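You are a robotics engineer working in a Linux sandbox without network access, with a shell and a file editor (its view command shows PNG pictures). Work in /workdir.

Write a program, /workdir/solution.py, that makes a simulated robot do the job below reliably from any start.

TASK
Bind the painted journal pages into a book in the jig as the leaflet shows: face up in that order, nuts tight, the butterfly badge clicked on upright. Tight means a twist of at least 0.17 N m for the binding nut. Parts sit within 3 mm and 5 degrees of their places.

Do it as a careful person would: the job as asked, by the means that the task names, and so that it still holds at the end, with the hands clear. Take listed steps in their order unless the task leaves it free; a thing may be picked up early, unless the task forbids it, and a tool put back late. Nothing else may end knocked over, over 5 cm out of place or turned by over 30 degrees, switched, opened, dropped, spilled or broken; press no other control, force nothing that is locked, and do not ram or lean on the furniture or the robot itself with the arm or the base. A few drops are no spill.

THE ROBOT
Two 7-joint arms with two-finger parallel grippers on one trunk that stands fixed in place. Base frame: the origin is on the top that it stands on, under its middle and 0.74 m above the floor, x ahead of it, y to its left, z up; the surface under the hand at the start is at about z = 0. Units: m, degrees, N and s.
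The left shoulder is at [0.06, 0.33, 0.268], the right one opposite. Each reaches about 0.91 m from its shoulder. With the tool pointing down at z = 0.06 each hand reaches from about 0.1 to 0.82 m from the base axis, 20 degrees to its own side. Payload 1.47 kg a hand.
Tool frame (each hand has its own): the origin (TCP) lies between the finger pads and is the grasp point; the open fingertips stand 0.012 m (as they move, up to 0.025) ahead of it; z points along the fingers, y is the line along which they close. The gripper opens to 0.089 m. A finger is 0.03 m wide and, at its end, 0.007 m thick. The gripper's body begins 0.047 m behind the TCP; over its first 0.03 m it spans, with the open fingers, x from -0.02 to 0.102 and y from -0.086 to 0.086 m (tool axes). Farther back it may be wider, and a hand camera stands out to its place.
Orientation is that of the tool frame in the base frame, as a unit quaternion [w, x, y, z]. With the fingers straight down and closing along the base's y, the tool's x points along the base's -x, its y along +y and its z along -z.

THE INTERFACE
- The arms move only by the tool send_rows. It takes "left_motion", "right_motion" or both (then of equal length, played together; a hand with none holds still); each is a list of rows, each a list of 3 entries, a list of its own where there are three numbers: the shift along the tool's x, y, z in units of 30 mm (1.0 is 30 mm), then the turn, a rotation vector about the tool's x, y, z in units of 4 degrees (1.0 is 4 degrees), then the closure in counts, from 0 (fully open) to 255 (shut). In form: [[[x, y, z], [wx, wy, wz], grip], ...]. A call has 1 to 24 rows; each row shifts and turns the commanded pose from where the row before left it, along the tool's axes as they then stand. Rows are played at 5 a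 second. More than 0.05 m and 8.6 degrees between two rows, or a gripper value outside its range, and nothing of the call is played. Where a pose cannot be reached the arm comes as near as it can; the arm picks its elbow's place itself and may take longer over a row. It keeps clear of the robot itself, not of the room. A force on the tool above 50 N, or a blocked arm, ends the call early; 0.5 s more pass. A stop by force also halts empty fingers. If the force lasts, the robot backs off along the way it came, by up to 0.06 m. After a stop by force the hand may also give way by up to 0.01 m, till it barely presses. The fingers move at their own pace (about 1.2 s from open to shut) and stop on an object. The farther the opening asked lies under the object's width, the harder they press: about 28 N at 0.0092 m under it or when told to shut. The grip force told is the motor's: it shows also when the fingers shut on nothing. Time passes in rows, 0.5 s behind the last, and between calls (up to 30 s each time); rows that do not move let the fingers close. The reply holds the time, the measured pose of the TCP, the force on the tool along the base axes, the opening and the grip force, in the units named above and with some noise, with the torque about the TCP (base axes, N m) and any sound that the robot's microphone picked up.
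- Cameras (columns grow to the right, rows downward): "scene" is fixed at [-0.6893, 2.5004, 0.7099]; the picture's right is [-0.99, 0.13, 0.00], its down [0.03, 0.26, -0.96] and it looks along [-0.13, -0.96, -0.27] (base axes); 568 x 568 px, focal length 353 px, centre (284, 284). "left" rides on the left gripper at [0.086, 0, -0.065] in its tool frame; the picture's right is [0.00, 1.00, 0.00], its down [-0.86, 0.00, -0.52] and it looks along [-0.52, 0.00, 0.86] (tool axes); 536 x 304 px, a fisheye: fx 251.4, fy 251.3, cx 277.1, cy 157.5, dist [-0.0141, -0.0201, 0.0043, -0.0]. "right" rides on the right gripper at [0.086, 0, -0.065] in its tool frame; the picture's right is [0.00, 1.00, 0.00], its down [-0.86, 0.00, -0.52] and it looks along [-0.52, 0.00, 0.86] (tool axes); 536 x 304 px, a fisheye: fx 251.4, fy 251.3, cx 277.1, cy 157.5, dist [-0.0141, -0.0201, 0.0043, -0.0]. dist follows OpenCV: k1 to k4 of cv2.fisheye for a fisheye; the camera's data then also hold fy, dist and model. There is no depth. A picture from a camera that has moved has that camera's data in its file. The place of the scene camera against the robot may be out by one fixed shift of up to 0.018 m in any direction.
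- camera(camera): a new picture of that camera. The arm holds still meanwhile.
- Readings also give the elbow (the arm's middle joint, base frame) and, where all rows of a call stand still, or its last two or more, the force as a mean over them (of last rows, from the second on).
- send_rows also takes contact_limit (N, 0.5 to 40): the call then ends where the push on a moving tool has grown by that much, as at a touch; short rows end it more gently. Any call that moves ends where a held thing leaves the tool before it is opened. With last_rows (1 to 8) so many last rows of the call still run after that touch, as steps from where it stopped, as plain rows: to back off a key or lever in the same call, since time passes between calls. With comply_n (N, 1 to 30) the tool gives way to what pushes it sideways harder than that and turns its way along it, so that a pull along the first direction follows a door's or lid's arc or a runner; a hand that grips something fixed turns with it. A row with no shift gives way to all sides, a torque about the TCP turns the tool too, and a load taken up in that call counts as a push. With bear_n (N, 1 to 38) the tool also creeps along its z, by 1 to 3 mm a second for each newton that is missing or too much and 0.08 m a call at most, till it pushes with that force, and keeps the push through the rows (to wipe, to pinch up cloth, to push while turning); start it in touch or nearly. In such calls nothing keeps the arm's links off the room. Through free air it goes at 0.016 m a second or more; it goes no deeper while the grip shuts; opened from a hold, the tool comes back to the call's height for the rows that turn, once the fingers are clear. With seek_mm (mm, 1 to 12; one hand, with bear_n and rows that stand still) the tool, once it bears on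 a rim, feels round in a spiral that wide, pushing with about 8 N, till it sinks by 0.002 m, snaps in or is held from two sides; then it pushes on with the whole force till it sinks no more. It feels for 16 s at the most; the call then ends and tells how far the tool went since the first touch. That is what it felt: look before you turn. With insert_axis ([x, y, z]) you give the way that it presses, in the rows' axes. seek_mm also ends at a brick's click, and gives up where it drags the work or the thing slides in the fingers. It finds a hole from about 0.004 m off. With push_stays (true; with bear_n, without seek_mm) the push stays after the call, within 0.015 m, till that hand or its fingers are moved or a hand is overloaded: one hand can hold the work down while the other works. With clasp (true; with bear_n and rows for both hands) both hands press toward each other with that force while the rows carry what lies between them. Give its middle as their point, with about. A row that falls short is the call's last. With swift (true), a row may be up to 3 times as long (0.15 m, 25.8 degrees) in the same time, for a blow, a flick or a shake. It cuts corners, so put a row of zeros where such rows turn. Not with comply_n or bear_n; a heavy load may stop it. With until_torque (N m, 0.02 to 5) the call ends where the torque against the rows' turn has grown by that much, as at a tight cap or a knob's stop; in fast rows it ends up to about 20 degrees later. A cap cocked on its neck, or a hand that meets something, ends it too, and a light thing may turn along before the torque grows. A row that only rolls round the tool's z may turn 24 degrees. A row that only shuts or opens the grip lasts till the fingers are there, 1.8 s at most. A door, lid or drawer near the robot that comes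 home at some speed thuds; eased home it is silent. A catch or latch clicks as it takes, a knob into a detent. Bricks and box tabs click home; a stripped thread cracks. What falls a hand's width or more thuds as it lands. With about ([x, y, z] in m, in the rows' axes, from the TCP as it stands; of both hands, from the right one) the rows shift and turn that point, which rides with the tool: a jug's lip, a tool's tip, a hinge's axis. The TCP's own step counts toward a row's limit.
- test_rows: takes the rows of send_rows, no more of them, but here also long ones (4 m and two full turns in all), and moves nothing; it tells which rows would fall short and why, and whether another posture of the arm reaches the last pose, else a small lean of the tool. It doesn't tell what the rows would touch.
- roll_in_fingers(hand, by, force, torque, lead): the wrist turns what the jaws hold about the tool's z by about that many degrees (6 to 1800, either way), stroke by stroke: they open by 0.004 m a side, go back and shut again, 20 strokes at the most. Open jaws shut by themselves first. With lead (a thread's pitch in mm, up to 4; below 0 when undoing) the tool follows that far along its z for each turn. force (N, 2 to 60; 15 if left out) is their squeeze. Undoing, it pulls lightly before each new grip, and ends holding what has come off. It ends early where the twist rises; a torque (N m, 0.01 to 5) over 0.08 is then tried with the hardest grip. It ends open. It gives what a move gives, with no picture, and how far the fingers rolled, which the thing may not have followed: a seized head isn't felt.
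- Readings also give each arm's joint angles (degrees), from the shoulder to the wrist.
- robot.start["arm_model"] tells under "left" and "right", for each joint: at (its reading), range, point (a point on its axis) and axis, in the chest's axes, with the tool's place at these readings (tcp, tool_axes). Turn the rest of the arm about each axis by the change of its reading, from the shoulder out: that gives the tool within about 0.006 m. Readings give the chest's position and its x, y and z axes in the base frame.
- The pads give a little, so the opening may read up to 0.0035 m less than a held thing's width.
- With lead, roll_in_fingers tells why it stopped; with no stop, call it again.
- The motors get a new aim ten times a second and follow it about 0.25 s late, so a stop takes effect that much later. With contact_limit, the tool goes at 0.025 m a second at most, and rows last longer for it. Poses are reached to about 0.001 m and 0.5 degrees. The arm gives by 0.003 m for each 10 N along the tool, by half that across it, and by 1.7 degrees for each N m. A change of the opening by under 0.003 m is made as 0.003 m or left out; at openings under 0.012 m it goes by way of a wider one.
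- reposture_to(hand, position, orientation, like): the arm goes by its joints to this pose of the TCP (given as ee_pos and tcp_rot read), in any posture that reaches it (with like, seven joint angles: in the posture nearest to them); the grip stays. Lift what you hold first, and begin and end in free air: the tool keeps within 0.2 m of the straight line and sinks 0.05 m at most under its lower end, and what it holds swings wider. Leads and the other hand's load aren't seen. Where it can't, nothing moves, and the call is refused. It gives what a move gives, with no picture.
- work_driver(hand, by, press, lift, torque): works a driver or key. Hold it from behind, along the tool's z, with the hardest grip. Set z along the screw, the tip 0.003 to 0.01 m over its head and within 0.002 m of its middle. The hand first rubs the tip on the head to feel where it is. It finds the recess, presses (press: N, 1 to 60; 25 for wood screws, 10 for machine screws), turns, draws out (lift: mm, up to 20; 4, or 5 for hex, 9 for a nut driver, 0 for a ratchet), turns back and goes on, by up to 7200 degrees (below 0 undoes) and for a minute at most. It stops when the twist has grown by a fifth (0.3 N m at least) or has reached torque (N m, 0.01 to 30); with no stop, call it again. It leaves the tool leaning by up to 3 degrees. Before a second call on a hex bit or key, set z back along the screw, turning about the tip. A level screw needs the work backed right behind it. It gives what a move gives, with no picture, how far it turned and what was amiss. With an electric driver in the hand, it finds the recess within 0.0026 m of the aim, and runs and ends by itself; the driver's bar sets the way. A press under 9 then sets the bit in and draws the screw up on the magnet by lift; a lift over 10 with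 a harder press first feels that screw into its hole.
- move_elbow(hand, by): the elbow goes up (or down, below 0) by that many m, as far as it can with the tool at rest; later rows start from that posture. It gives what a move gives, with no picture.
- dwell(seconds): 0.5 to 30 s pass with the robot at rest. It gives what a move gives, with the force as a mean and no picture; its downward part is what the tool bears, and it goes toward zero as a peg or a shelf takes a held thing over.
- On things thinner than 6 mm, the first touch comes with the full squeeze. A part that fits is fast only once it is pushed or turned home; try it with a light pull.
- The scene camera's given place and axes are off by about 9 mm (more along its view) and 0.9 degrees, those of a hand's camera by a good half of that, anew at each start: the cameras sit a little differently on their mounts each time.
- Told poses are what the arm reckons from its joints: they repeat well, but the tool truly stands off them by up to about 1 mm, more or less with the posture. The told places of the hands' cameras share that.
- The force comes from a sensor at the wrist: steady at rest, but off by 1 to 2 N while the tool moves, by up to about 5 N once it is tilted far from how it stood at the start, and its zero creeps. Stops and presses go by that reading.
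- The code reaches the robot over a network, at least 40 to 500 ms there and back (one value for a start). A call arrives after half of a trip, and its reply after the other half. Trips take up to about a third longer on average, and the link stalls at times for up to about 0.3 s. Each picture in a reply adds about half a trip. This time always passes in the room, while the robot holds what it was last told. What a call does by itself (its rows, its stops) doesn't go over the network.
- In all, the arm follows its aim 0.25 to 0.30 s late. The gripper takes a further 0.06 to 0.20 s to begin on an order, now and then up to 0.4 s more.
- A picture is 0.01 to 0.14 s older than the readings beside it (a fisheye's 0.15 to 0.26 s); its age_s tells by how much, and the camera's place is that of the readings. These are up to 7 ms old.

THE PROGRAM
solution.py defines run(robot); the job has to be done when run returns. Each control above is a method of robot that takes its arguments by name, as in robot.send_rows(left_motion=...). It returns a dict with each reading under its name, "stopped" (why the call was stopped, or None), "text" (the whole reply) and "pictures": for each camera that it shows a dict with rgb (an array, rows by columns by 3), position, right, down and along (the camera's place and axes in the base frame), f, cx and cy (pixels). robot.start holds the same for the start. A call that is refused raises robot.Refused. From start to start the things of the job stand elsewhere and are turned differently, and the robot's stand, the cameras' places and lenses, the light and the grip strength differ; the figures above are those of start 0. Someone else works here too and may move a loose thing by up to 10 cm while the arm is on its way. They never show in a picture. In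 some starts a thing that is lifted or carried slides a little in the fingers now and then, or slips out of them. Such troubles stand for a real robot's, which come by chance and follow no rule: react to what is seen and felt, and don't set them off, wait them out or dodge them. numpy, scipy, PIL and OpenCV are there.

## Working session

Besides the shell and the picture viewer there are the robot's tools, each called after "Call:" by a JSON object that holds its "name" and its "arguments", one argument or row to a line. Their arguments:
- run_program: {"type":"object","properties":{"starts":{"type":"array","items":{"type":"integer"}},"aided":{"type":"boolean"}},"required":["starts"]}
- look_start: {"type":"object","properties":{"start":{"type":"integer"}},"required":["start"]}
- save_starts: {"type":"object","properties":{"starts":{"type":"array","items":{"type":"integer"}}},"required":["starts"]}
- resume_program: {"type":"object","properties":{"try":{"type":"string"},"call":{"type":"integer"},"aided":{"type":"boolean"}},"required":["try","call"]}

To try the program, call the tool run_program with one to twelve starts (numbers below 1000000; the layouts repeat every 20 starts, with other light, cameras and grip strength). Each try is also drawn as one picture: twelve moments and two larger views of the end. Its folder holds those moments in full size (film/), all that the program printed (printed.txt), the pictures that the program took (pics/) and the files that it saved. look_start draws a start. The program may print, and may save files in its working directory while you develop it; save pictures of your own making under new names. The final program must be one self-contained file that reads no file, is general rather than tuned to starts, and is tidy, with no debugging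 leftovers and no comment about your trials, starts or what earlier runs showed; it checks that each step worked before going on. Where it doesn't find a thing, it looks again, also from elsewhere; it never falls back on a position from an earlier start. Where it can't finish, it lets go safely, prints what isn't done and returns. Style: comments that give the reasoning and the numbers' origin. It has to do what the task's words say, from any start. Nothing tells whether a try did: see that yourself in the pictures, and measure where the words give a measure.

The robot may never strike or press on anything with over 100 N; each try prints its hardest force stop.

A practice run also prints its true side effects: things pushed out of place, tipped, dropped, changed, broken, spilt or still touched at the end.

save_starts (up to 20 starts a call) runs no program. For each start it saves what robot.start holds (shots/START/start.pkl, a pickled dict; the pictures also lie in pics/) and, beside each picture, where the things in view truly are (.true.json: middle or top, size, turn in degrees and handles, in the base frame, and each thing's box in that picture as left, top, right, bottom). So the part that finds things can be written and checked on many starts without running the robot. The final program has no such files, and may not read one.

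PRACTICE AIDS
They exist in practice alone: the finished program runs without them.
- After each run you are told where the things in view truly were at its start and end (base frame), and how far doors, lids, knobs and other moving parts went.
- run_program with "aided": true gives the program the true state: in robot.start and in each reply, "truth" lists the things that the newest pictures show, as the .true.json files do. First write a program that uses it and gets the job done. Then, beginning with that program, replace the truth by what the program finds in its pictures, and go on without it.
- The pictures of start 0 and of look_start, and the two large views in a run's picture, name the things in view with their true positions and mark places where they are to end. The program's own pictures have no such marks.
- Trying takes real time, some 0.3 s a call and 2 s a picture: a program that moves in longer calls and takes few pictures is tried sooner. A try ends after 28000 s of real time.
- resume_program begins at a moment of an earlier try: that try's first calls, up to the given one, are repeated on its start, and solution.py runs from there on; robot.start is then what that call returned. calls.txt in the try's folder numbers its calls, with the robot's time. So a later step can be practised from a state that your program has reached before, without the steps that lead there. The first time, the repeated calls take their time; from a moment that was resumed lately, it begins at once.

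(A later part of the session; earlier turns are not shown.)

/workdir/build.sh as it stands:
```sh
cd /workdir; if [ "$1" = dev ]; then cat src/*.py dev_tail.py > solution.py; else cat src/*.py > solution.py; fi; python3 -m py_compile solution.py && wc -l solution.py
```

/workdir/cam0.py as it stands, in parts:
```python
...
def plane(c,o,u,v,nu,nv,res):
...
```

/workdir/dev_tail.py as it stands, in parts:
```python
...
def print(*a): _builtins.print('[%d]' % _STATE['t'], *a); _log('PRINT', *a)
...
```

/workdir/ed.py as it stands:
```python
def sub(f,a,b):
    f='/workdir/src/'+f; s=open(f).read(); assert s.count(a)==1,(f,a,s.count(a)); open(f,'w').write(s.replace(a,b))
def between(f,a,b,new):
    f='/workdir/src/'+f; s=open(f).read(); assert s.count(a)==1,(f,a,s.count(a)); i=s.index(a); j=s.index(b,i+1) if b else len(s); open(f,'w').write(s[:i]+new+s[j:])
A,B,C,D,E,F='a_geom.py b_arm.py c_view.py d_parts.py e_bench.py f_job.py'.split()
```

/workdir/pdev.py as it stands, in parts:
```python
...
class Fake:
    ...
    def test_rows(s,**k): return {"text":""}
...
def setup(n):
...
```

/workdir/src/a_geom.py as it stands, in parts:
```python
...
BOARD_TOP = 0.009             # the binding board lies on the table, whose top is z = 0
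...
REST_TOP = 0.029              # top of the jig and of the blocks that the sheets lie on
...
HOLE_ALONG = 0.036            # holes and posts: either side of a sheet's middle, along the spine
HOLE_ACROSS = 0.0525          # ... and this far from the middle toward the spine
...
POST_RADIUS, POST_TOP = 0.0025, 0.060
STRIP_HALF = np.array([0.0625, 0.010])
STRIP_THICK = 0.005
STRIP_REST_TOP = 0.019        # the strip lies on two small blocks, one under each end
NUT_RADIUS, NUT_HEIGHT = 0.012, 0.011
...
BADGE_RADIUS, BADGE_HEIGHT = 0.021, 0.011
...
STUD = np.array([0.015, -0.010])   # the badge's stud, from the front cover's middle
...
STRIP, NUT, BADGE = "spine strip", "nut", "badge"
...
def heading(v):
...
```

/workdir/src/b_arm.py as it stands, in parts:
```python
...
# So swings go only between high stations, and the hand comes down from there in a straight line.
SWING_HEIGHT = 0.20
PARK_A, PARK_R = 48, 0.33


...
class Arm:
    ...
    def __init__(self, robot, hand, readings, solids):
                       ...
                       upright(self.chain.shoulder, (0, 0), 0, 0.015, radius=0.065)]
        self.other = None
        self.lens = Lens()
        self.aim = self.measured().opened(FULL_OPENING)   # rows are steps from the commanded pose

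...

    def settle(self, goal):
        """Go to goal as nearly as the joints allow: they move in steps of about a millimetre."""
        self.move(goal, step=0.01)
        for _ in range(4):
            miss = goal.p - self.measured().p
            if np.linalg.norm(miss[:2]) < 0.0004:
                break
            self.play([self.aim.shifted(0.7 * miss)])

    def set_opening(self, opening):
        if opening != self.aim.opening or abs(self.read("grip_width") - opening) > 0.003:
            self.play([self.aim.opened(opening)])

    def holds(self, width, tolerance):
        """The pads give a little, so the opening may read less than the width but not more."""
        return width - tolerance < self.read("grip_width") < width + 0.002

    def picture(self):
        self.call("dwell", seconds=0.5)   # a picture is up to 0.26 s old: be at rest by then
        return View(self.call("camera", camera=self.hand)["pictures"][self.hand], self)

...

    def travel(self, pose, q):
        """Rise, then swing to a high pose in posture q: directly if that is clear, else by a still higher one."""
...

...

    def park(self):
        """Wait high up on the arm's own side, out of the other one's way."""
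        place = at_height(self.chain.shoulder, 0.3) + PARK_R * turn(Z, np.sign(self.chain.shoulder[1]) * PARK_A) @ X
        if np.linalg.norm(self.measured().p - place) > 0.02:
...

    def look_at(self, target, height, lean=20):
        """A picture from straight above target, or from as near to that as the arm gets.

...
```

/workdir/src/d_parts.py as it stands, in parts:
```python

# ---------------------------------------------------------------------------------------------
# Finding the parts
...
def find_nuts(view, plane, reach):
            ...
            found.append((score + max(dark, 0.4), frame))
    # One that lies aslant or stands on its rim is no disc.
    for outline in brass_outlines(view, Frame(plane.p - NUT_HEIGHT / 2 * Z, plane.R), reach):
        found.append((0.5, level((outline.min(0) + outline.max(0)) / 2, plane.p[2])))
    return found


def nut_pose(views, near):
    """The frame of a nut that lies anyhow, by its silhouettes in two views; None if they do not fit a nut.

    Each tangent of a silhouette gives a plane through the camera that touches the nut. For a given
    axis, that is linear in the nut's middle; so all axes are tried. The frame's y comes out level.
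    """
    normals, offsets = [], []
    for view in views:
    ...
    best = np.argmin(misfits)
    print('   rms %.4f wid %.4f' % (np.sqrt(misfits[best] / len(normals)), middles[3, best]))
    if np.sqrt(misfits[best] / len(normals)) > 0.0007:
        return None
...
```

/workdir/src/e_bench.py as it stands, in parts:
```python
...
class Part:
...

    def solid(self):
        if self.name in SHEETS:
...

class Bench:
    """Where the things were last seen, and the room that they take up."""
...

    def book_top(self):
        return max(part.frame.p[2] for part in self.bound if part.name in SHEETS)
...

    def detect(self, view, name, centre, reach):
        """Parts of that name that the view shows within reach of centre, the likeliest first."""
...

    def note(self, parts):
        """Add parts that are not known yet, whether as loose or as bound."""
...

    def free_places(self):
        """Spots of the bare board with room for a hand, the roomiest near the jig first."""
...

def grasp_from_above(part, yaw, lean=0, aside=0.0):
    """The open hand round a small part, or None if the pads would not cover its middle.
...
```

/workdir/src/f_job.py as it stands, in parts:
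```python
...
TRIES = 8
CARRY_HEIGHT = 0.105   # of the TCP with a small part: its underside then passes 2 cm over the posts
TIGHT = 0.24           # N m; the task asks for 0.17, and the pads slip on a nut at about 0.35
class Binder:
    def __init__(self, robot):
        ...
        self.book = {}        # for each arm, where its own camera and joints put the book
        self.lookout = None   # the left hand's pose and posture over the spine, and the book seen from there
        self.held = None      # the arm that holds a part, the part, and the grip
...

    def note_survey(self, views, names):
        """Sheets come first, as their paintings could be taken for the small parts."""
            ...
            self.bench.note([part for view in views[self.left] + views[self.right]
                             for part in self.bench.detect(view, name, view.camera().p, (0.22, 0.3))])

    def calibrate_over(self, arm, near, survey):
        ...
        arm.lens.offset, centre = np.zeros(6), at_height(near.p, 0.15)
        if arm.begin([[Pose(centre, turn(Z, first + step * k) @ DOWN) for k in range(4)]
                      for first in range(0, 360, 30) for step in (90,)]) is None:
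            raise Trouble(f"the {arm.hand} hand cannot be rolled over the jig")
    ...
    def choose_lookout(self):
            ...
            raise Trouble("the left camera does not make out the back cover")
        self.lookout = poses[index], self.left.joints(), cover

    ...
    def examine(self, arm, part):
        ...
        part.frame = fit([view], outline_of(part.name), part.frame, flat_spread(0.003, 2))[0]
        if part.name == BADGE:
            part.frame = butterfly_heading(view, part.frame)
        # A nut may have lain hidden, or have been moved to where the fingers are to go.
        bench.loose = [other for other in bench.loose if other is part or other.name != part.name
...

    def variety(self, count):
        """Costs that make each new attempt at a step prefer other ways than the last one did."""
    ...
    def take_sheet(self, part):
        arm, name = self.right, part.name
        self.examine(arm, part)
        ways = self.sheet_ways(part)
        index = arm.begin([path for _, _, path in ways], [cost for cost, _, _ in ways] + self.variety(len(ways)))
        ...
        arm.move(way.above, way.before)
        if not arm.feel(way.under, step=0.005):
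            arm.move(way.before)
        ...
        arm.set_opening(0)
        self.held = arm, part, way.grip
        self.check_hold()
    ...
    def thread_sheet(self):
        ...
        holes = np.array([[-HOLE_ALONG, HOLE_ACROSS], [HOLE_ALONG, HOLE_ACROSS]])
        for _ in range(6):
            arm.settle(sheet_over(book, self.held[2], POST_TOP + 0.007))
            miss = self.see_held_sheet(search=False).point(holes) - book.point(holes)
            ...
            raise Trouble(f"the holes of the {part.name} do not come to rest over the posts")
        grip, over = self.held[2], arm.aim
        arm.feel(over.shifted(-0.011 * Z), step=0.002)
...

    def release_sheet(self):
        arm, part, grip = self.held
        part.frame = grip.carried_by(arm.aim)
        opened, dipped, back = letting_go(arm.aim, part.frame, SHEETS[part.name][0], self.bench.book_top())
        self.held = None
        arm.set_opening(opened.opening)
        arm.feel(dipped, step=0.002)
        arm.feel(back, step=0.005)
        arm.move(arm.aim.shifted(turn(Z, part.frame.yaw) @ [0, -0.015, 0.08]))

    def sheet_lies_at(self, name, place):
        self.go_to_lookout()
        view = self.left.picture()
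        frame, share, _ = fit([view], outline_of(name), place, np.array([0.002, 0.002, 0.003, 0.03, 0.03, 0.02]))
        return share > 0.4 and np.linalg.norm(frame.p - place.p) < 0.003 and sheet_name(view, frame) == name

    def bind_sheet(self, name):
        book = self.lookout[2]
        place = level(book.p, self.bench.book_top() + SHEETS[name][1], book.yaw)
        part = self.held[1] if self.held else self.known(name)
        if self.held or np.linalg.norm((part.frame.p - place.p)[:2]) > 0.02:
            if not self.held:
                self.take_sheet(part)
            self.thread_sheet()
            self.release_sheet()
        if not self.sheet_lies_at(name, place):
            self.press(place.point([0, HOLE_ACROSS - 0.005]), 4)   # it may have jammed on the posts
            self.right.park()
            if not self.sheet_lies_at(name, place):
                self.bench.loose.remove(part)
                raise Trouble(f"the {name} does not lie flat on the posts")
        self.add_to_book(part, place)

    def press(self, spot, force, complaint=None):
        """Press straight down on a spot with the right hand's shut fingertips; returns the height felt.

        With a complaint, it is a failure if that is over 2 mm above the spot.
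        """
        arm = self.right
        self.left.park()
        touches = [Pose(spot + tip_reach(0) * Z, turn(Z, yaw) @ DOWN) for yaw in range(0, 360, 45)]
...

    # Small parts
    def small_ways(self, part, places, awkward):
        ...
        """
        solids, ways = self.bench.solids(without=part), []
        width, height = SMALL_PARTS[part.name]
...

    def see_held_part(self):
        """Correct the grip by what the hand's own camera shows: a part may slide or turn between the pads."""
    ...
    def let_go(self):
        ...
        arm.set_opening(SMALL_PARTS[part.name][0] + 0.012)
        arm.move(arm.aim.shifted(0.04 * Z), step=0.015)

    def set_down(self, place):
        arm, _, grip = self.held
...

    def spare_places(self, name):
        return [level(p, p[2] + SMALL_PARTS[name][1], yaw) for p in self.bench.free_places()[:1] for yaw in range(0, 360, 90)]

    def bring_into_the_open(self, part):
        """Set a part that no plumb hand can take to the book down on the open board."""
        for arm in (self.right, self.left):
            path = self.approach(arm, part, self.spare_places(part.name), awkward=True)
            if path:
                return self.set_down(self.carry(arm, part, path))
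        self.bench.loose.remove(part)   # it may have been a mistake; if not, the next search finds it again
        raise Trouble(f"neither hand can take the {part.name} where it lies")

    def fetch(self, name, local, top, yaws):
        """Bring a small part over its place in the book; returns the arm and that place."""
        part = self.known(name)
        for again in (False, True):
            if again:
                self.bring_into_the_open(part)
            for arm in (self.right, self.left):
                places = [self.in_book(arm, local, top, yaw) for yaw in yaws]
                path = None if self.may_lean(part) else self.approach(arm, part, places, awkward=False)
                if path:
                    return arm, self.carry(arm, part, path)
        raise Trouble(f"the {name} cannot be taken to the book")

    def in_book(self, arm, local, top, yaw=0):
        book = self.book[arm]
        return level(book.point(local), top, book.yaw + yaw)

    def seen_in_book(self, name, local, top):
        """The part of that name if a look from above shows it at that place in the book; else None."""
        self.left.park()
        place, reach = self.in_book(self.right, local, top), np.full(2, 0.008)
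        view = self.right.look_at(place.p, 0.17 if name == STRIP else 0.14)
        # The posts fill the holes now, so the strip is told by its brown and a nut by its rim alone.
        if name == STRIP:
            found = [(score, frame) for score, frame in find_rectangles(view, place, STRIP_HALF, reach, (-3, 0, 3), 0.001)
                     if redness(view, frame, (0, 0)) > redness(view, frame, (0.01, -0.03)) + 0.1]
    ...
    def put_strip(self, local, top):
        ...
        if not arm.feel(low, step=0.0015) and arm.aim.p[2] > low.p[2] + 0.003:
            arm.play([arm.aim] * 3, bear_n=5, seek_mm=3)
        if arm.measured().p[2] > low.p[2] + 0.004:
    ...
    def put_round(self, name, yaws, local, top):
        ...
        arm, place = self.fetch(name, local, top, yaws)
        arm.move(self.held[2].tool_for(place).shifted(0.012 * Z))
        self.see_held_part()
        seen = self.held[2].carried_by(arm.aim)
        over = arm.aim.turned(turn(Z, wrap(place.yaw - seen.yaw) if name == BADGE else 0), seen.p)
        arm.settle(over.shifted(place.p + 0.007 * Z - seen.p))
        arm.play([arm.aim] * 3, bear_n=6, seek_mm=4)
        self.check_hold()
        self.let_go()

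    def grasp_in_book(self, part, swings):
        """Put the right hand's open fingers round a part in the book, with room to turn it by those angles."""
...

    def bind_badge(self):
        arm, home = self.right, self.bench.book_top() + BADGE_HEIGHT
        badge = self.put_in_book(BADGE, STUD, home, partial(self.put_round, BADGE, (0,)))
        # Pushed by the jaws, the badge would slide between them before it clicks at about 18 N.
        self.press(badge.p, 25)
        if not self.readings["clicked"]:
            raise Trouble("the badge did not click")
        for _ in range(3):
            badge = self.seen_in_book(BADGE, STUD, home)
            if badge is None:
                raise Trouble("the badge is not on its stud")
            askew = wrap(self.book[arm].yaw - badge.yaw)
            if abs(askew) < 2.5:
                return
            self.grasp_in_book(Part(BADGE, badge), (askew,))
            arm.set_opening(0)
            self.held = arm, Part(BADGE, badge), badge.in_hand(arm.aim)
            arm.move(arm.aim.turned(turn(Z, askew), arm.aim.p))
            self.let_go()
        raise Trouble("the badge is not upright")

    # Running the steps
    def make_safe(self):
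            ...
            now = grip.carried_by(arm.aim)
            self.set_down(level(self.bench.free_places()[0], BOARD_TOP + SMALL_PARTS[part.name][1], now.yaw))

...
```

```bash
cd /workdir && cp -r src src_bak_ctx5 && cat > e1.py <<'EOF'
from ed import *
# ---- arm
sub(B,'''SWING_HEIGHT = 0.20
PARK_A, PARK_R = 48, 0.33
''','''SWING_HEIGHT = 0.20
''')
sub(B,'''        self.other = None
        self.lens = Lens()''','''        self.other = None
        self.posture = None   # at the last station
        self.lens = Lens()''')
between(B,'''    def settle(self, goal):''','''    def set_opening''','''    def settle(self, goal):
        """Go to goal as nearly as the joints allow: they move in steps of about a millimetre."""
        self.move(goal, step=0.01)
        for _ in range(3):
            miss = goal.p - self.measured().p
            if np.linalg.norm(miss[:2]) < 0.0004:
                break
            self.play([self.aim.shifted(0.7 * miss)])

    def bear(self, force, rows=3, **options):
        """Creep along the fingers, for so many rows or the time of a search, till they push with that force."""
        self.play([self.aim] * rows, bear_n=force, **options)
        self.resync()

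    def rise(self, by):
        """Go straight up. Under a push the arm gives way, so where it ends is read and not foretold."""
        self.play(self.line([self.aim.shifted(by * Z)], 0.015))
        self.resync()

''')
between(B,'''    def travel(self, pose, q):''','''    def park(self):''','''    def swing_to(self, pose, q):
        """Rise, then swing to a station in posture q: directly if that is clear, else by a still higher pose."""
        if self.aim.p[2] < SWING_HEIGHT - 0.005:
            self.play(self.line([station(self.aim)], 0.05))
        now = self.joints()
        q_high = np.array([q[0], -25, 0, 110, 0, 85, (now[6] + q[6]) / 2])
        tcp, tool = self.chain.forward(q_high[None])[:2]
        for route in ([(pose, q)], [(Pose(tcp[0], tool[0]), q_high), (pose, q)]):
            postures = [now] + [posture for _, posture in route]
            if self.aim.p[2] > SWING_HEIGHT - 0.03 and all(map(self.swing_is_clear, postures, postures[1:])):
                if all(self.swing(*stop) for stop in route):
                    return True
        return False

    def travel(self, path, q):
        """Go to the start of a path by way of its station, if the robot agrees that it can follow the path."""
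        if not self.swing_to(station(path[0]), q) or "fall short" in self.robot.test_rows(**self.rows(path))["text"]:
            return False
        self.posture = q
        return self.play(self.line([path[0].opened(self.aim.opening)], 0.04))

    def begin(self, paths, costs=None):
        """Go to the start of the best path that the arm can follow to its end; returns its index.

        Costs are on the scale of the quality. None comes back if no path will do.
        """
        costs = np.zeros(len(paths)) if costs is None else np.asarray(costs)
        ranked, tried = sorted(self.postures(paths), key=lambda c: costs[c[1]] - c[0]), []
        for _, index, q in ranked:
            # What the robot has turned down, it will turn down again with little changed.
            if len(tried) < 8 and all(np.abs(q - old).max() > 15 for old in tried):
                tried.append(q)
                if self.travel(paths[index], q):
                    return index
        return None

''')
sub(B,'''PARK_R * turn(Z, np.sign(self.chain.shoulder[1]) * PARK_A) @ X''','''[0.22, np.sign(self.chain.shoulder[1]) * 0.245, 0]''')
between(B,'''    def look_at(self, target''',None,'''    def look_at(self, target, height, sideways=0.0):
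        """A picture from straight above target, or from as near to that as the arm gets; else None.

        The camera is tilted 31 degrees toward the fingers; leaning the hand back by 20 brings what
        lies under the camera from the picture's edge to near its middle.
        """
        paths, costs = [], []
        for yaw, (aside, tilt) in product(range(0, 360, 30), ((0, 20), (0.5, 0), (1.0, -15))):
            R = turn(Z, yaw) @ turn(Y, tilt) @ DOWN
            camera = target + turn(Z, yaw) @ [-aside * height, sideways, height]
            paths.append([Pose(camera - R @ CAMERA_ON_TOOL, R, FULL_OPENING)])
            costs.append(aside)
        gaps = hand_clearance([path[0] for path in paths], self.solids())
        free = np.flatnonzero(gaps > 0.015)
        if self.begin([paths[i] for i in free], np.array(costs)[free]) is None:
            return None
        self.set_opening(FULL_OPENING)
        return self.picture()
''')
# ---- parts
between(D,'''    # One that lies aslant or stands on its rim is no disc.''','''def nut_pose''','''    return found


def find_nuts_anyhow(view, plane, reach):
    """Also those that lie aslant or stand on their rim, and are no discs; these are mere guesses."""
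    outlines = brass_outlines(view, Frame(plane.p - NUT_HEIGHT / 2 * Z, plane.R), reach)
    return find_nuts(view, plane, reach) + [(0.5, level((line.min(0) + line.max(0)) / 2, plane.p[2])) for line in outlines]


''')
sub(D,'''    print('   rms %.4f wid %.4f' % (np.sqrt(misfits[best] / len(normals)), middles[3, best]))
''','')
EOF
python3 e1.py; grep -n "tilt" runs/026_start*/log.txt | grep -i "bindin\|nut" | grep -E " t(1[0-9][0-9]|[3-9][0-9])" | cut -c1-200 | head -20; cat p4.py r7.py | head -80
```

```text
runs/026_start2/log.txt:475: 461  837.1     fit examine<approach [0.2943 0.0126 0.056 ] y-0.0 tilt0.0 sh0.29 | TRUE bindin [0.294, 0.011, 0.057] y154.0 t90 z[0.041, 0.072]
runs/026_start4/log.txt:417: 394  716.2     fit examine<approach [0.1678 0.2924 0.011 ] y0.0 tilt0.0 sh0.42 | TRUE bindin [0.17, 0.291, 0.011] y131.0 t37 z[-0.003, 0.026]
import pdev
from pdev import *
def feas(b,part):
    o=''
    for aw in (False,True):
        for arm in (b.right,b.left):
            if not aw and b.may_lean(part): o+='  -  '; continue
            places=[level(b.bench.jig.point([.02,.15]),.02,y) for y in range(0,360,90)]
            ways=b.small_ways(part,places,aw); r=arm.postures([p for _,p in ways])
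            o+=' %4.2f'%max(c[0] for c in r) if r else '  .  '
    return o
cases=[(4,.17,.291),(12,.105,.234),(10,.113,.161),(6,.166,.216),(1,.053,.114),(1,.166,.392),(2,.129,.192),(19,.107,.02),(3,.163,.426)]
for n,x,y in cases:
    o='%2d %.3f %.3f'%(n,x,y)
    for a,r in ((48,.33),(90,.38),(10,.36)):
        pdev.PARK_A,pdev.PARK_R=a,r
        b=setup(n); B=b.bench; B.loose=[]; part=Part(NUT,level([x,y],.011)); B.loose=[part]
        o+=' |'+feas(b,part)
    print(o,flush=True)
from rdev import *
import collections
for s,pairs in ((1,[(56,57)]),(2,[(82,83),(68,72),(72,83),(59,59),(66,67)]),(4,[(74,33)]),(6,[(55,56)]),(3,[(60,60)]),(0,[(62,63)])):
    R=Run(26,s)
    for a,b in pairs:
        V=[R.view(a),R.view(b)]; c=V[0].camera().p
        t=min(tr(V[0],'nut'),key=lambda t:np.linalg.norm(np.array(t['centre'])[:2]-c[:2])-t['tilt']/100)
        F=nut_pose(V,np.array(t['centre'])+[.003,-.002,.004])
        print(s,a,b,t['centre'],t['tilt'],'->',None if F is None else (F.point([0,0,-.0055]),round(np.degrees(np.arccos(F.R[2,2]))),round(heading(F.R[:,2]))))
for s in (0,1,2,3,4,6,7,10):
    R=Run(26,s); hit=0; tot=0; false=collections.Counter()
    J=R.b.bench.jig.p
    for k,p in enumerate(R.pics[:72]):
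        if not any(w in p['who'] for w in ('survey','examine','seen_in')): continue
        v=R.view(k); N=[np.array(t['centre']) for t in tr(v,'nut')]
        O=[o.mean(0) for o in brass_outlines(v,level(v.camera().p,.015),(.22,.3) if 'survey' in p['who'] else (.12,.12))]
        px=lambda p:v.project(np.array(p))
        for o in O:
            if any(np.linalg.norm(px(o)-px(n))<14 for n in N): hit+=1
            elif (o-J)[0]<.2 and (o-J)[1]<.42: false[tuple(np.round((o-J)[:2]*50)/50)]+=1
    print(s,'hits',hit,'false',{tuple(map(float,k)):v for k,v in false.items()})
```

```bash
cd /workdir && cat > e2.py <<'EOF'
from ed import *
# ---- bench
between(E,'''    def solid(self):''','''class Bench:''','''    def middle(self):
        return self.solid().centre

    def tilt(self):
        return np.degrees(np.arccos(min(abs(self.frame.R[2, 2]), 1)))

    def solid(self):
        if self.name in SHEETS:
            (half, height), radius = SHEETS[self.name], 0.0
            half = (half, half)
        else:
            width, height = SMALL_PARTS[self.name]
            half, radius = (STRIP_HALF, 0.0) if self.name == STRIP else ((0, 0), width / 2)
        return Solid(self.frame.point([0, 0, -height / 2]), (*half, height / 2), self.frame.R, radius)


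''')
sub(E,'''    def book_top(self):''','''    def resting(self, name, middle, R):
        """The frame of a small part with axes R, let down to the ground under its middle."""
        (width, height), up = SMALL_PARTS[name], min(abs(R[2, 2]), 1)
        z = self.ground_under(middle) + height / 2 * up + width / 2 * np.sqrt(1 - up ** 2)
        return Frame(at_height(middle, z) + height / 2 * R[:, 2], R)

    def book_top(self):''')
between(E,'''    def detect(self, view''','''    def note(self''','''    def in_line_with_posts(self, view, p):
        """The posts are of brass as well, and so are the nuts that are on them already."""
        camera = view.camera().p
        way = (p - camera) / np.linalg.norm(p - camera)
        posts = [at_height(self.jig.point([x, HOLE_ACROSS]), POST_TOP - 0.005) for x in (-HOLE_ALONG, HOLE_ALONG)]
        return np.linalg.norm(np.cross(posts - camera, way), axis=1).min() < NUT_RADIUS

    def detect(self, view, name, centre, reach, anyhow=False):
        """Parts of that name that the view shows within reach of centre, the likeliest first.

        With anyhow, guesses at nuts that do not lie flat are among them.
        """
        reach, found = np.broadcast_to(reach, 2), []
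        if name in SHEETS:
            half, thick = SHEETS[name]
            plane = level(centre, REST_TOP + thick, self.jig.yaw)
            found = [item for item in find_rectangles(view, plane, np.full(2, half), reach, np.arange(-20, 21, 2.5), 0.002, 0.6)
                     if sheet_name(view, item[1]) == name]
        elif name == STRIP:
            for ground in (STRIP_REST_TOP, BOARD_TOP, self.book_top()):
                found += find_strips(view, level(centre, ground + STRIP_THICK), reach, np.arange(-90, 90, 3), 0.002)
        else:
            finder = find_badges if name == BADGE else find_nuts_anyhow if anyhow else find_nuts
            for ground in (0, BOARD_TOP, REST_TOP, self.book_top()):
                found += [(score, frame) for score, frame in finder(view, level(centre, ground + SMALL_PARTS[name][1]), reach)
                          if any(abs(self.ground_under(frame.point(aside)) - ground) < 0.007
                                 for aside in circle(0.012, count=4).points)]
        if name not in SHEETS:
            found = [item for item in found if not self.explains(view, item[1].p)]
        if name == NUT:
            found = [item for item in found if not self.in_line_with_posts(view, item[1].p)]
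        return [Part(name, frame, score) for score, frame in strongest(found, 0.02)]

''')
between(E,'''    def free_places(self):''','''# ------''','''    def free_place(self, near):
        """A spot of the bare board with room for the strip or a hand, well off both the robot and the leaflet."""
        grid = self.jig.point(np.array(list(product(np.arange(-0.02, 0.13, 0.01), np.arange(-0.27, 0.28, 0.01)))))
        room = clearance(grid[:, None] * [1, 1, 0] + 0.018 * Z, 0, self.solids()[3:])
        return grid[np.argmax(np.minimum(room, 0.07) - 0.04 * np.linalg.norm(grid - near, axis=1))]


''')
between(E,'''def grasp_from_above''',None,'''def grasp_from_above(part, yaw, lean=0, aside=0.0, higher=0.0):
    """The open hand round a small part, or None if the pads would not cover its middle.

    lean tips the hand about its closing line; aside and higher take it off the part's middle.
    """
    width, height = SMALL_PARTS[part.name]
    R = turn(Z, yaw) @ turn(Y, lean) @ DOWN
    # The tips' lower corner ends a little above the underside of a part that lies flat.
    rise = min(0.002, height / 4) - height / 2 + 0.015 * abs(R[2, 0]) + higher
    offset = turn(Z, yaw) @ [aside, 0, rise]
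    if part.name != STRIP and (abs(offset @ R[:, 0]) > 0.0115 or offset @ R[:, 2] < 0.001):
        return None
    return Pose(part.middle() + offset - tip_reach(width) * R[:, 2], R, width + 0.016)
''')

# ---- job
sub(F,'''CARRY_HEIGHT = 0.105   # of the TCP with a small part: its underside then passes 2 cm over the posts''',
'''CARRY_HEIGHT = 0.10    # of the TCP with a small part: its underside then passes 12 mm over the posts''')
sub(F,'''the left hand's pose and posture over the spine, and the book seen from there''','''the left hand's pose over the spine, its posture, and the book seen from there''')
sub(F,'''    def note_survey(self, views, names):''','''    def note_survey(self, views, names, anyhow=False):''')
sub(F,'''view.camera().p, (0.22, 0.3))])''','''view.camera().p, (0.22, 0.3), anyhow)])''')
sub(F,'''        if arm.begin([[Pose(centre, turn(Z, first + step * k) @ DOWN) for k in range(4)]
                      for first in range(0, 360, 30) for step in (90,)]) is None:''','''        if arm.begin([[Pose(centre, turn(Z, first + 90 * k) @ DOWN) for k in range(4)] for first in range(0, 360, 30)]) is None:''')
between(F,'''        self.lookout = poses[index]''','''    def variety''','''        self.lookout = poses[index], self.left.posture, cover

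    def go_to_lookout(self):
        """Always in the same posture, so that the arm's own errors are the same as well."""
        pose, posture, _ = self.lookout
        if np.linalg.norm(self.left.aim.p - pose.p) > 1e-4 and not self.left.travel([pose], posture):
            raise Trouble("the left camera cannot be brought over the posts")
        self.left.set_opening(FULL_OPENING)

    def arms_for(self, part):
        """The arms that may handle a part, the nearer first; the left one has to watch the sheets go on."""
        if part.name in SHEETS:
            return [self.right]
        return [self.left, self.right] if part.frame.p[1] > 0.2 else [self.right, self.left]

    def look_at(self, part, sideways=0.0):
        for arm in self.arms_for(part):
            arm.other.park()
            view = arm.look_at(part.frame.p, 0.2 if part.name in SHEETS else 0.16, sideways)
            if view:
                return view
        raise Trouble(f"no camera can be brought over the {part.name}")

    def examine(self, part):
        """Look at a part from right above and note just how it lies; returns whether it is there.

        It is sought far enough around to be found after a move of 10 cm.
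        """
        bench = self.bench
        for _ in range(3):
            aimed, view = part.frame.p, self.look_at(part)
            seen = bench.detect(view, part.name, aimed, 0.12, anyhow=True)
            if not seen:
                return False
            best = max(seen, key=lambda other: other.score - 15 * np.linalg.norm((other.frame.p - aimed)[:2]))
            part.frame = best.frame
            if np.linalg.norm((part.frame.p - aimed)[:2]) < 0.03:
                break
        if part.name in (NUT, BADGE):
            part.frame = bench.resting(part.name, part.frame.p, np.eye(3))
        part.frame, share, _ = fit([view], outline_of(part.name), part.frame, flat_spread(0.003, 2))
        if part.name == BADGE:
            part.frame = butterfly_heading(view, part.frame)
        if part.name == NUT and share < 0.7:   # its outline is not round: it may lean on an edge or stand on its rim
            frame = nut_pose([view, self.look_at(part, sideways=0.09)], part.middle())
            if frame is None and best.score <= GUESS:
                return False
            if frame is not None and Part(NUT, frame).tilt() > 12:
                part.frame = bench.resting(NUT, Part(NUT, frame).middle(), frame.R)
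        # Another nut may have lain hidden, or have been moved to where the fingers are to go.
        bench.loose = [other for other in bench.loose if other is part or other.name != part.name
                       or np.linalg.norm((other.frame.p - part.frame.p)[:2]) > 0.02]
        bench.note(bench.detect(view, NUT, aimed, 0.12))
        return True

    def locate(self, name):
        """A loose part of that name, just examined. If none is where it was, the whole table is searched anew."""
        bench = self.bench
        for search in (False, True):
            if search:
                self.note_survey(self.take_survey(), [name], anyhow=True)
            for part in sorted((part for part in bench.loose if part.name == name), key=lambda part: -part.score):
                if self.examine(part):
                    return part
                bench.loose.remove(part)
        raise Trouble(f"no {name} is to be seen")

    def check_still_there(self, arm, part):
        """A last look from just above the part: someone may have moved it while the arm was on its way."""
        view = arm.picture()
        if part.name in SHEETS:
            frame, share, _ = fit([view], outline_of(part.name), part.frame, flat_spread(0.003, 1), reaches=(5, 3, 2))
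            there = share > 0.2 and np.linalg.norm(frame.p - part.frame.p) < 0.004
        else:   # a pixel is about half a millimetre here
            there = any(np.linalg.norm(view.project(other.middle()) - view.project(part.middle())) < 12
                        for other in self.bench.detect(view, part.name, part.frame.p, 0.02, anyhow=True))
        if not there:
            raise Trouble(f"the {part.name} no longer shows where it was")

''')
sub(D,'''[(0.5, level((line''','''[(GUESS, level((line''')
sub(D,'''def find_nuts_anyhow''','''GUESS = 0.5   # a score below that of any nut that shows as a disc


def find_nuts_anyhow''')
sub(F,'''        self.examine(arm, part)
        ways = self.sheet_ways(part)''','''        ways = self.sheet_ways(part)''')
sub(F,'''        if not arm.feel(way.under, step=0.005):''','''        if not arm.feel(way.under, step=0.005) and np.linalg.norm(arm.aim.p - way.under.p) > 0.003:''')
between(F,'''        for _ in range(6):
            arm.settle(sheet_over''','''        grip, over =''','''        for allowed in np.linspace(0.0006, 0.001, 6):   # the holes have 1 mm to spare
            arm.settle(sheet_over(book, self.held[2], POST_TOP + 0.007))
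            miss = self.see_held_sheet(search=False).point(holes) - book.point(holes)
            if np.linalg.norm(miss[:, :2], axis=1).max() < allowed:
                break
        else:
            raise Trouble(f"the holes of the {part.name} do not come to rest over the posts")
''')
between(F,'''    def release_sheet(self):''','''    # Small parts''','''    def release_sheet(self):
        arm, part, grip = self.held
        book, (half, thick) = self.lookout[2], SHEETS[part.name]
        sheet, floor = grip.carried_by(arm.aim), self.bench.book_top()
        opened, dipped, back = letting_go(arm.aim, sheet, half, floor)
        self.held = None
        self.bench.loose.remove(part)
        self.bench.bound.append(Part(part.name, level(book.p, floor + thick, book.yaw)))
        arm.set_opening(opened.opening)
        arm.feel(dipped, step=0.002)
        arm.feel(back, step=0.005)
        arm.move(arm.aim.shifted(turn(Z, sheet.yaw) @ [0, -0.015, 0.08]))

    def bind_sheet(self, name):
        if self.bench.bound[-1].name != name:
            if not self.held:
                self.take_sheet(self.locate(name))
            self.thread_sheet()
            self.release_sheet()
        place = self.bench.bound[-1].frame
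        self.go_to_lookout()
        view = self.left.picture()
        frame, share, _ = fit([view], outline_of(name), place, np.array([0.002, 0.002, 0.003, 0.03, 0.03, 0.02]))
        if share < 0.4 or np.linalg.norm(frame.p - place.p) > 0.003 or sheet_name(view, frame) != name:
            self.press(place.point([0, HOLE_ACROSS - 0.005]), 4)   # it may have jammed on the posts
            self.right.park()
            raise Trouble(f"the {name} does not lie flat on the posts")

    def press(self, spot, force, complaint=None):
        """Press straight down on a spot with the right hand's shut fingertips; returns the height felt.

        With a complaint, it is a failure if that is over 2 mm above the spot.
        """
        arm = self.right
        self.left.park()
        touches = [Pose(spot + tip_reach(0) * Z, turn(Z, yaw) @ DOWN) for yaw in range(0, 360, 45)]
        index = arm.begin([[touch.shifted(0.04 * Z), touch] for touch in touches])
        if index is None:
            raise Trouble("the right hand cannot be brought over the book")
        arm.move(touches[index].shifted(0.012 * Z))
        arm.set_opening(0)
        arm.bear(force, rows=18)
        height = arm.measured().p[2] - tip_reach(0)
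        arm.rise(0.04)
        if complaint and height > spot[2] + 0.002:
            raise Trouble(complaint)
        return height

''')
between(F,'''        solids, ways = self.bench.solids(without=part), []''','''    def see_held_part''','''        solids, ways, width = self.bench.solids(without=part), [], SMALL_PARTS[part.name][0]
        walls = [solid for solid in solids if solid.centre[2] + solid.half[2] > self.bench.ground_under(part.middle())]
        yaws, leans, offsets = np.arange(0, 360, 30) + self.bench.jig.yaw, (0,), [[(0, 0)]]
        if awkward:
            leans, offsets = range(-50, 51, 10), [list(product(np.arange(-0.016, 0.017, 0.002), (0, 0.002)))]
        if part.name == STRIP:   # where it is taken along its length matters to the arm, not to the hand
            yaws = np.array([0, 180]) + part.frame.yaw
            offsets = [[(aside, 0)] for aside in [0, -0.02, 0.02] + [-0.045, 0.045] * awkward]
        elif part.tilt() > 1:   # the jaws then have to close along its level diameter
            yaws = np.array([90, 270]) + heading(part.frame.R[:, 1])
        for yaw, lean, choices in product(yaws, leans, offsets):
            grasps = []
            for aside, higher in choices:
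                grasp = grasp_from_above(part, yaw, lean, aside, higher)
                if grasp is None:
                    continue
                poses = [grasp.shifted(0.012 * k * Z) for k in range(4)] + [grasp.opened(width)]
                if hand_clearance(poses, solids).min() > 0.0008:
                    gap = min(hand_clearance(poses, walls).min(), 0.008)
                    grasps.append((abs(lean) / 60 + 15 * abs(aside) + 70 * higher - 50 * gap, grasp))
            if not grasps:
                continue
            cost, grasp = min(grasps, key=lambda item: item[0])
            ends = [part.frame.in_hand(grasp).tool_for(place) for place in places]
            gaps = hand_clearance([end.opened(grasp.opening) for end in ends], solids)
            # Little turning is best, and a nut that is let go aslant may skid.
            costs = [0.05 * np.linalg.norm(rotation_vector(grasp.R.T @ end.R)) + Part(part.name, place).tilt() / 200
                     for end, place in zip(ends, places)]
            for i in [i for i in np.argsort(costs) if gaps[i] > 0.0008][:3]:
                ways.append((cost + costs[i], [grasp.shifted(0.036 * Z), grasp, grasp.raised_to(CARRY_HEIGHT).opened(0),
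                                               ends[i].raised_to(CARRY_HEIGHT), ends[i]]))
        return ways

    def carry(self, arm, part, places, awkward=False):
        """Take a small part from above and bring it over one of the places; returns that, or None with no way."""
        arm.other.park()
        ways = self.small_ways(part, places, awkward)
        index = arm.begin([path for _, path in ways], [cost for cost, _ in ways] + self.variety(len(ways)))
        if index is None:
            return None
        above, grasp, lifted, over, end = ways[index][1]
        self.check_still_there(arm, part)
        arm.move(above, grasp.shifted(0.015 * Z))
        if not arm.feel(grasp) and np.linalg.norm(arm.aim.p - grasp.p) > 0.003:
            raise Trouble(f"the fingers met something on their way down to the {part.name}")
        arm.set_opening(0)
        self.held = arm, part, part.frame.in_hand(arm.aim)
        self.check_hold()
        arm.move(lifted, step=0.015)
        arm.move(over, step=0.025)
        self.check_hold()
        return part.frame.in_hand(grasp).carried_by(end)

''')
sub(F,'''        if part.name == BADGE:
            frame = butterfly_heading(view, frame)
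        self.held = arm''','''        self.held = arm''')
sub(F,'''        arm.move(arm.aim.shifted(0.04 * Z), step=0.015)

    def set_down''','''        arm.rise(0.04)

    def set_down''')
between(F,'''    def spare_places''','''    def in_book''','''    def bring_into_the_open(self, part):
        """Lay a part that no plumb hand can take to the book flat on the open board.

        A nut that is let go at up to 40 degrees falls flat; only beyond 65 would it stay on its rim.
        """
        spot, tilts = self.bench.free_place(part.frame.p), (0, 20, 40, 140, 160, 180) if part.tilt() > 1 else (0,)
        places = [self.bench.resting(part.name, spot, turn(Z, yaw) @ turn(Y, tilt)) for yaw in range(0, 360, 90) for tilt in tilts]
        for arm in self.arms_for(part):
            place = self.carry(arm, part, places, awkward=True)
            if place:
                return self.set_down(place)
        raise Trouble(f"neither hand can take the {part.name} where it lies")

    def fetch(self, name, local, top, yaws):
        """Bring a small part over its place in the book; returns the arm and that place."""
        part = self.locate(name)
        for again in (False, True):
            if again:
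                self.bring_into_the_open(part)
                if not self.examine(part):
                    break
            for arm in self.arms_for(part) if part.tilt() < 1 else []:
                place = self.carry(arm, part, [self.in_book(arm, local, top, yaw) for yaw in yaws])
                if place:
                    return arm, place
        raise Trouble(f"the {name} cannot be taken to the book")

''')
sub(F,'''        view = self.right.look_at(place.p, 0.17 if name == STRIP else 0.14)
''','''        view = self.right.look_at(place.p, 0.17 if name == STRIP else 0.14)
        if view is None:
            raise Trouble("the right camera cannot be brought over the book")
''')
sub(F,'''            arm.play([arm.aim] * 3, bear_n=5, seek_mm=3)''','''            arm.bear(5, seek_mm=3)''')
between(F,'''        arm.move(self.held[2].tool_for(place).shifted(0.012 * Z))''','''    def grasp_in_book''','''        arm.move(self.held[2].tool_for(place).shifted(0.012 * Z))
        self.see_held_part()
        arm.settle(arm.aim.shifted(place.p + 0.007 * Z - self.held[2].carried_by(arm.aim).p))
        arm.bear(6, seek_mm=4)
        self.check_hold()
        self.let_go()

''')
sub(F,'''        arm.move(arm.aim.shifted(0.04 * Z), step=0.015)
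        if "rose''','''        arm.rise(0.04)
        if "rose''')
between(F,'''    def bind_badge(self):''','''    # Running the steps''','''    def bind_badge(self):
        arm, home = self.right, self.bench.book_top() + BADGE_HEIGHT
        badge = self.put_in_book(BADGE, STUD, home, partial(self.put_round, BADGE, (0,)))
        askew = wrap(self.book[arm].yaw - badge.yaw)
        if abs(askew) > 2:
            self.grasp_in_book(Part(BADGE, badge), (askew,))
            arm.set_opening(0)
            self.held = arm, Part(BADGE, badge), badge.in_hand(arm.aim)
            arm.move(arm.aim.turned(turn(Z, askew), arm.aim.p))
            self.let_go()
        # Pushed by the jaws, the badge would slide between them before it clicks at about 18 N.
        self.press(badge.p, 25)
        if not self.readings["clicked"]:
            raise Trouble("the badge did not click")
        badge = self.seen_in_book(BADGE, STUD, home)
        if badge is None or abs(wrap(self.book[arm].yaw - badge.yaw)) > 3:
            raise Trouble("the badge does not sit upright on its stud")

''')
sub(F,'''            self.set_down(level(self.bench.free_places()[0], BOARD_TOP + SMALL_PARTS[part.name][1], now.yaw))''',
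'''            self.set_down(self.bench.resting(part.name, self.bench.free_place(now.p), now.R))''')
EOF
python3 e2.py && sh build.sh dev && grep -n "share\|sh0\.\|sh1\." runs/026_start*/log.txt | grep "examine" | grep "TRUE bindin" | awk '{print $1, $0}' | sed -E 's/.*start([0-9]+).*(sh[0-9.]+).* (t[0-9]+) .*/\1 \2 \3/' | tr '\n' ';'
```

```text
1868 solution.py
0 sh0.99 t0;0 sh0.96 t0;1 sh0.96 t0;1 sh0.48 t27;1 sh0.96 t0;1 sh0.96 t0;10 sh0.99 t0;10 sh0.99 t0;10 sh1.00 t0;10 sh0.99 t0;10 sh0.96 t0;10 sh1.00 t0;10 sh0.90 t0;10 sh1.00 t0;10 sh0.99 t0;10 sh0.87 t0;10 sh1.00 t0;10 sh1.00 t0;10 sh0.99 t0;10 sh1.00 t0;10 sh1.00 t0;10 sh0.99 t0;10 sh1.00 t0;10 sh0.87 t0;10 sh1.00 t0;10 sh1.00 t0;10 sh0.87 t0;10 sh0.94 t0;10 sh0.96 t0;10 sh0.96 t0;2 sh0.87 t0;2 sh0.75 t0;2 sh0.75 t0;2 sh0.89 t0;2 sh0.81 t0;2 sh0.29 t90;3 sh0.99 t0;3 sh0.98 t0;3 sh0.89 t0;3 sh0.96 t0;3 sh0.96 t0;4 sh0.90 t0;4 sh0.42 t37;4 sh0.65 t0;6 sh0.98 t0;6 sh0.57 t25;6 sh0.46 t25;6 sh0.96 t0;7 sh0.50 t0;7 sh0.84 t0;7 sh0.74 t0;
```

```bash
cd /workdir && python3 - <<'EOF'
from ed import *
sub(F,"(0, 0.002)))]","(0, 0.0024)))]")
EOF
cat > p4.py <<'EOF'
import pdev
from pdev import *
def feas(b,part):
    o=''
    for aw in (False,True):
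        for arm in b.arms_for(part):
            if not aw and part.tilt()>1: o+='   -   '; continue
            if aw:
                spot=b.bench.free_place(part.frame.p); tilts=(0,20,40,140,160,180) if part.tilt()>1 else (0,)
                places=[b.bench.resting(part.name,spot,turn(Z,y)@turn(Y,t)) for y in range(0,360,90) for t in tilts]
            else: places=[b.in_book(arm,[-.036,.0525],.067,y) for y in range(0,360,90)]
            t=time.time(); ways=b.small_ways(part,places,aw); r=arm.postures([p for _,p in ways])
            o+=' %s%5.2f'%(arm.hand[0],max(c[0] for c in r)) if r else ' %s .(%d)'%(arm.hand[0],len(ways))
            if r and not aw: return o
    return o+' spot %s %.1fs'%((spot-b.bench.jig.p)[:2],time.time()-t)
for n in map(int,sys.argv[1:]):
    b=setup(n); B=b.bench; T={}
    for c in ['scene','left','right']:
        for t in json.load(open(f'/workdir/shots/{n}/pics/000_{c}.true.json'))['things']:
            if 'nut' in t['name'] or 'badge' in t['name']: T[tuple(t['centre'])]=t
    B.loose=[]
    for t in T.values():
        nm=NUT if 'nut' in t['name'] else BADGE
        part=Part(nm,B.resting(nm,np.array(t['centre']),turn(Y,-t['tilt']) if t['tilt']>5 else np.eye(3))); B.loose=[part]
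        print(n,nm,t['centre'],t['tilt'],part.middle()[2].round(4),feas(b,part),flush=True)
EOF
(python3 p4.py 0 1 2 3 4 5 6 7 8 9 > o1.txt 2>&1 & python3 p4.py 10 11 12 13 14 15 16 17 18 19 > o2.txt 2>&1; wait); cat o1.txt o2.txt
```

```text
0 nut [0.219, 0.174, 0.015] 0 0.0145  r 0.93
0 nut [0.273, 0.188, 0.015] 0 0.0145  r 0.93
0 badge [0.395, 0.022, 0.015] 0 0.0145  r 0.94
1 nut [0.053, 0.114, 0.006] 0 0.0055  r .(36) l 0.18
1 nut [0.166, 0.392, 0.01] 27 0.0103    -      -    l 0.04 r .(29) spot [-0.02  0.23] 0.2s
1 badge [0.437, -0.029, 0.015] 0 0.0145  r 0.94
2 nut [0.161, 0.113, 0.006] 0 0.0055  r .(0) l .(0) r 0.93 l 0.90 spot [-0.02  0.15] 1.2s
2 nut [0.277, -0.138, 0.015] 0 0.0145  r 0.88
2 badge [0.412, -0.127, 0.015] 0 0.0145  r 0.96
3 nut [0.181, 0.238, 0.015] 0 0.0145  l .(36) r .(36) l 0.69 r 0.52 spot [-0.02  0.16] 1.9s
3 nut [0.163, 0.426, 0.006] 0 0.0055  l .(0) r .(0) l 0.33 r .(27) spot [-0.02  0.23] 0.6s
3 badge [0.426, 0.031, 0.015] 0 0.0145  r 0.94
4 nut [0.269, 0.133, 0.015] 0 0.0145  r 0.93
4 nut [0.17, 0.291, 0.011] 37 0.0116    -      -    l .(13) r .(13) spot [-0.02  0.23] 0.2s
4 badge [0.396, -0.051, 0.015] 0 0.0145  r 0.95
5 nut [0.14, 0.131, 0.015] 0 0.0145  r 0.77
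5 nut [0.235, 0.074, 0.015] 0 0.0145  r 0.88
5 badge [0.384, -0.07, 0.015] 0 0.0145  r 0.92
6 nut [0.134, -0.08, 0.006] 0 0.0055  r 0.72
6 nut [0.166, 0.216, 0.01] 26 0.0102    -      -    l 0.45 r .(29) spot [-0.02  0.23] 0.2s
6 badge [0.409, -0.218, 0.015] 0 0.0145  r 0.96
7 nut [0.23, 0.121, 0.015] 0 0.0145  r 0.87
7 nut [0.231, 0.08, 0.015] 0 0.0145  r 0.88
7 badge [0.378, -0.094, 0.015] 0 0.0145  r 0.93
8 nut [0.117, 0.008, 0.006] 0 0.0055  r-0.08
8 nut [0.169, 0.286, 0.011] 33 0.0111    -      -    l .(18) r .(18) spot [-0.02  0.23] 0.2s
8 badge [0.391, 0.004, 0.015] 0 0.0145  r 0.94
9 nut [0.036, 0.146, 0.006] 0 0.0055  r .(36) l-0.10
9 nut [0.234, 0.078, 0.015] 0 0.0145  r 0.94
9 badge [0.336, -0.197, 0.015] 0 0.0145  r 0.91
10 nut [0.181, 0.023, 0.015] 0 0.0145  r 0.95
10 nut [0.113, 0.161, 0.006] 0 0.0055  r .(36) l .(36) r 0.91 l 0.89 spot [-0.02  0.23] 3.1s
10 badge [0.412, -0.248, 0.015] 0 0.0145  r 0.97
11 nut [0.193, -0.038, 0.015] 0 0.0145  r 0.88
11 nut [0.192, -0.127, 0.015] 0 0.0145  r 0.43
11 badge [0.421, -0.054, 0.015] 0 0.0145  r 0.95
12 nut [0.215, 0.154, 0.015] 0 0.0145  r 0.93
12 nut [0.105, 0.234, 0.006] 0 0.0055  l .(36) r .(36) l 0.22 r .(252) spot [-0.02  0.23] 1.6s
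12 badge [0.436, -0.169, 0.015] 0 0.0145  r 0.96
13 nut [0.212, 0.149, 0.015] 0 0.0145  r 0.93
13 nut [0.282, 0.156, 0.015] 0 0.0145  r 0.93
13 badge [0.44, -0.017, 0.015] 0 0.0145  r 0.94
14 nut [0.128, 0.015, 0.015] 0 0.0145  r 0.39
14 nut [0.155, 0.185, 0.015] 0 0.0145  r .(36) l .(36) r 0.84 l 0.88 spot [-0.02  0.2 ] 3.6s
14 badge [0.337, -0.178, 0.015] 0 0.0145  r 0.96
15 nut [0.204, 0.301, 0.015] 0 0.0145  l .(36) r 0.85
15 nut [0.132, -0.017, 0.006] 0 0.0055  r 0.41
15 badge [0.399, 0.148, 0.015] 0 0.0145  r 0.92
16 nut [0.183, -0.043, 0.015] 0 0.0145  r 0.87
16 nut [0.165, 0.352, 0.01] 25 0.0101    -      -    l .(37) r .(37) spot [-0.02  0.23] 0.2s
16 badge [0.43, -0.015, 0.015] 0 0.0145  r 0.94
17 nut [0.184, 0.098, 0.015] 0 0.0145  r 0.93
17 nut [0.289, 0.181, 0.015] 0 0.0145  r 0.92
17 badge [0.413, 0.011, 0.015] 0 0.0145  r 0.94
18 nut [0.118, -0.01, 0.011] 30 0.0108    -      -    r 0.04 l 0.02 spot [-0.02  0.15] 0.4s
18 nut [0.176, -0.167, 0.015] 0 0.0145  r 0.03
18 badge [0.407, -0.212, 0.015] 0 0.0145  r 0.93
19 nut [0.107, 0.02, 0.006] 0 0.0055  r .(36) l .(36) r 0.62 l 0.63 spot [-0.02  0.15] 2.5s
19 nut [0.167, 0.354, 0.011] 29 0.0106    -      -    l .(29) r .(29) spot [-0.02  0.23] 0.2s
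19 badge [0.462, 0.031, 0.015] 0 0.0145  r 0.94
```

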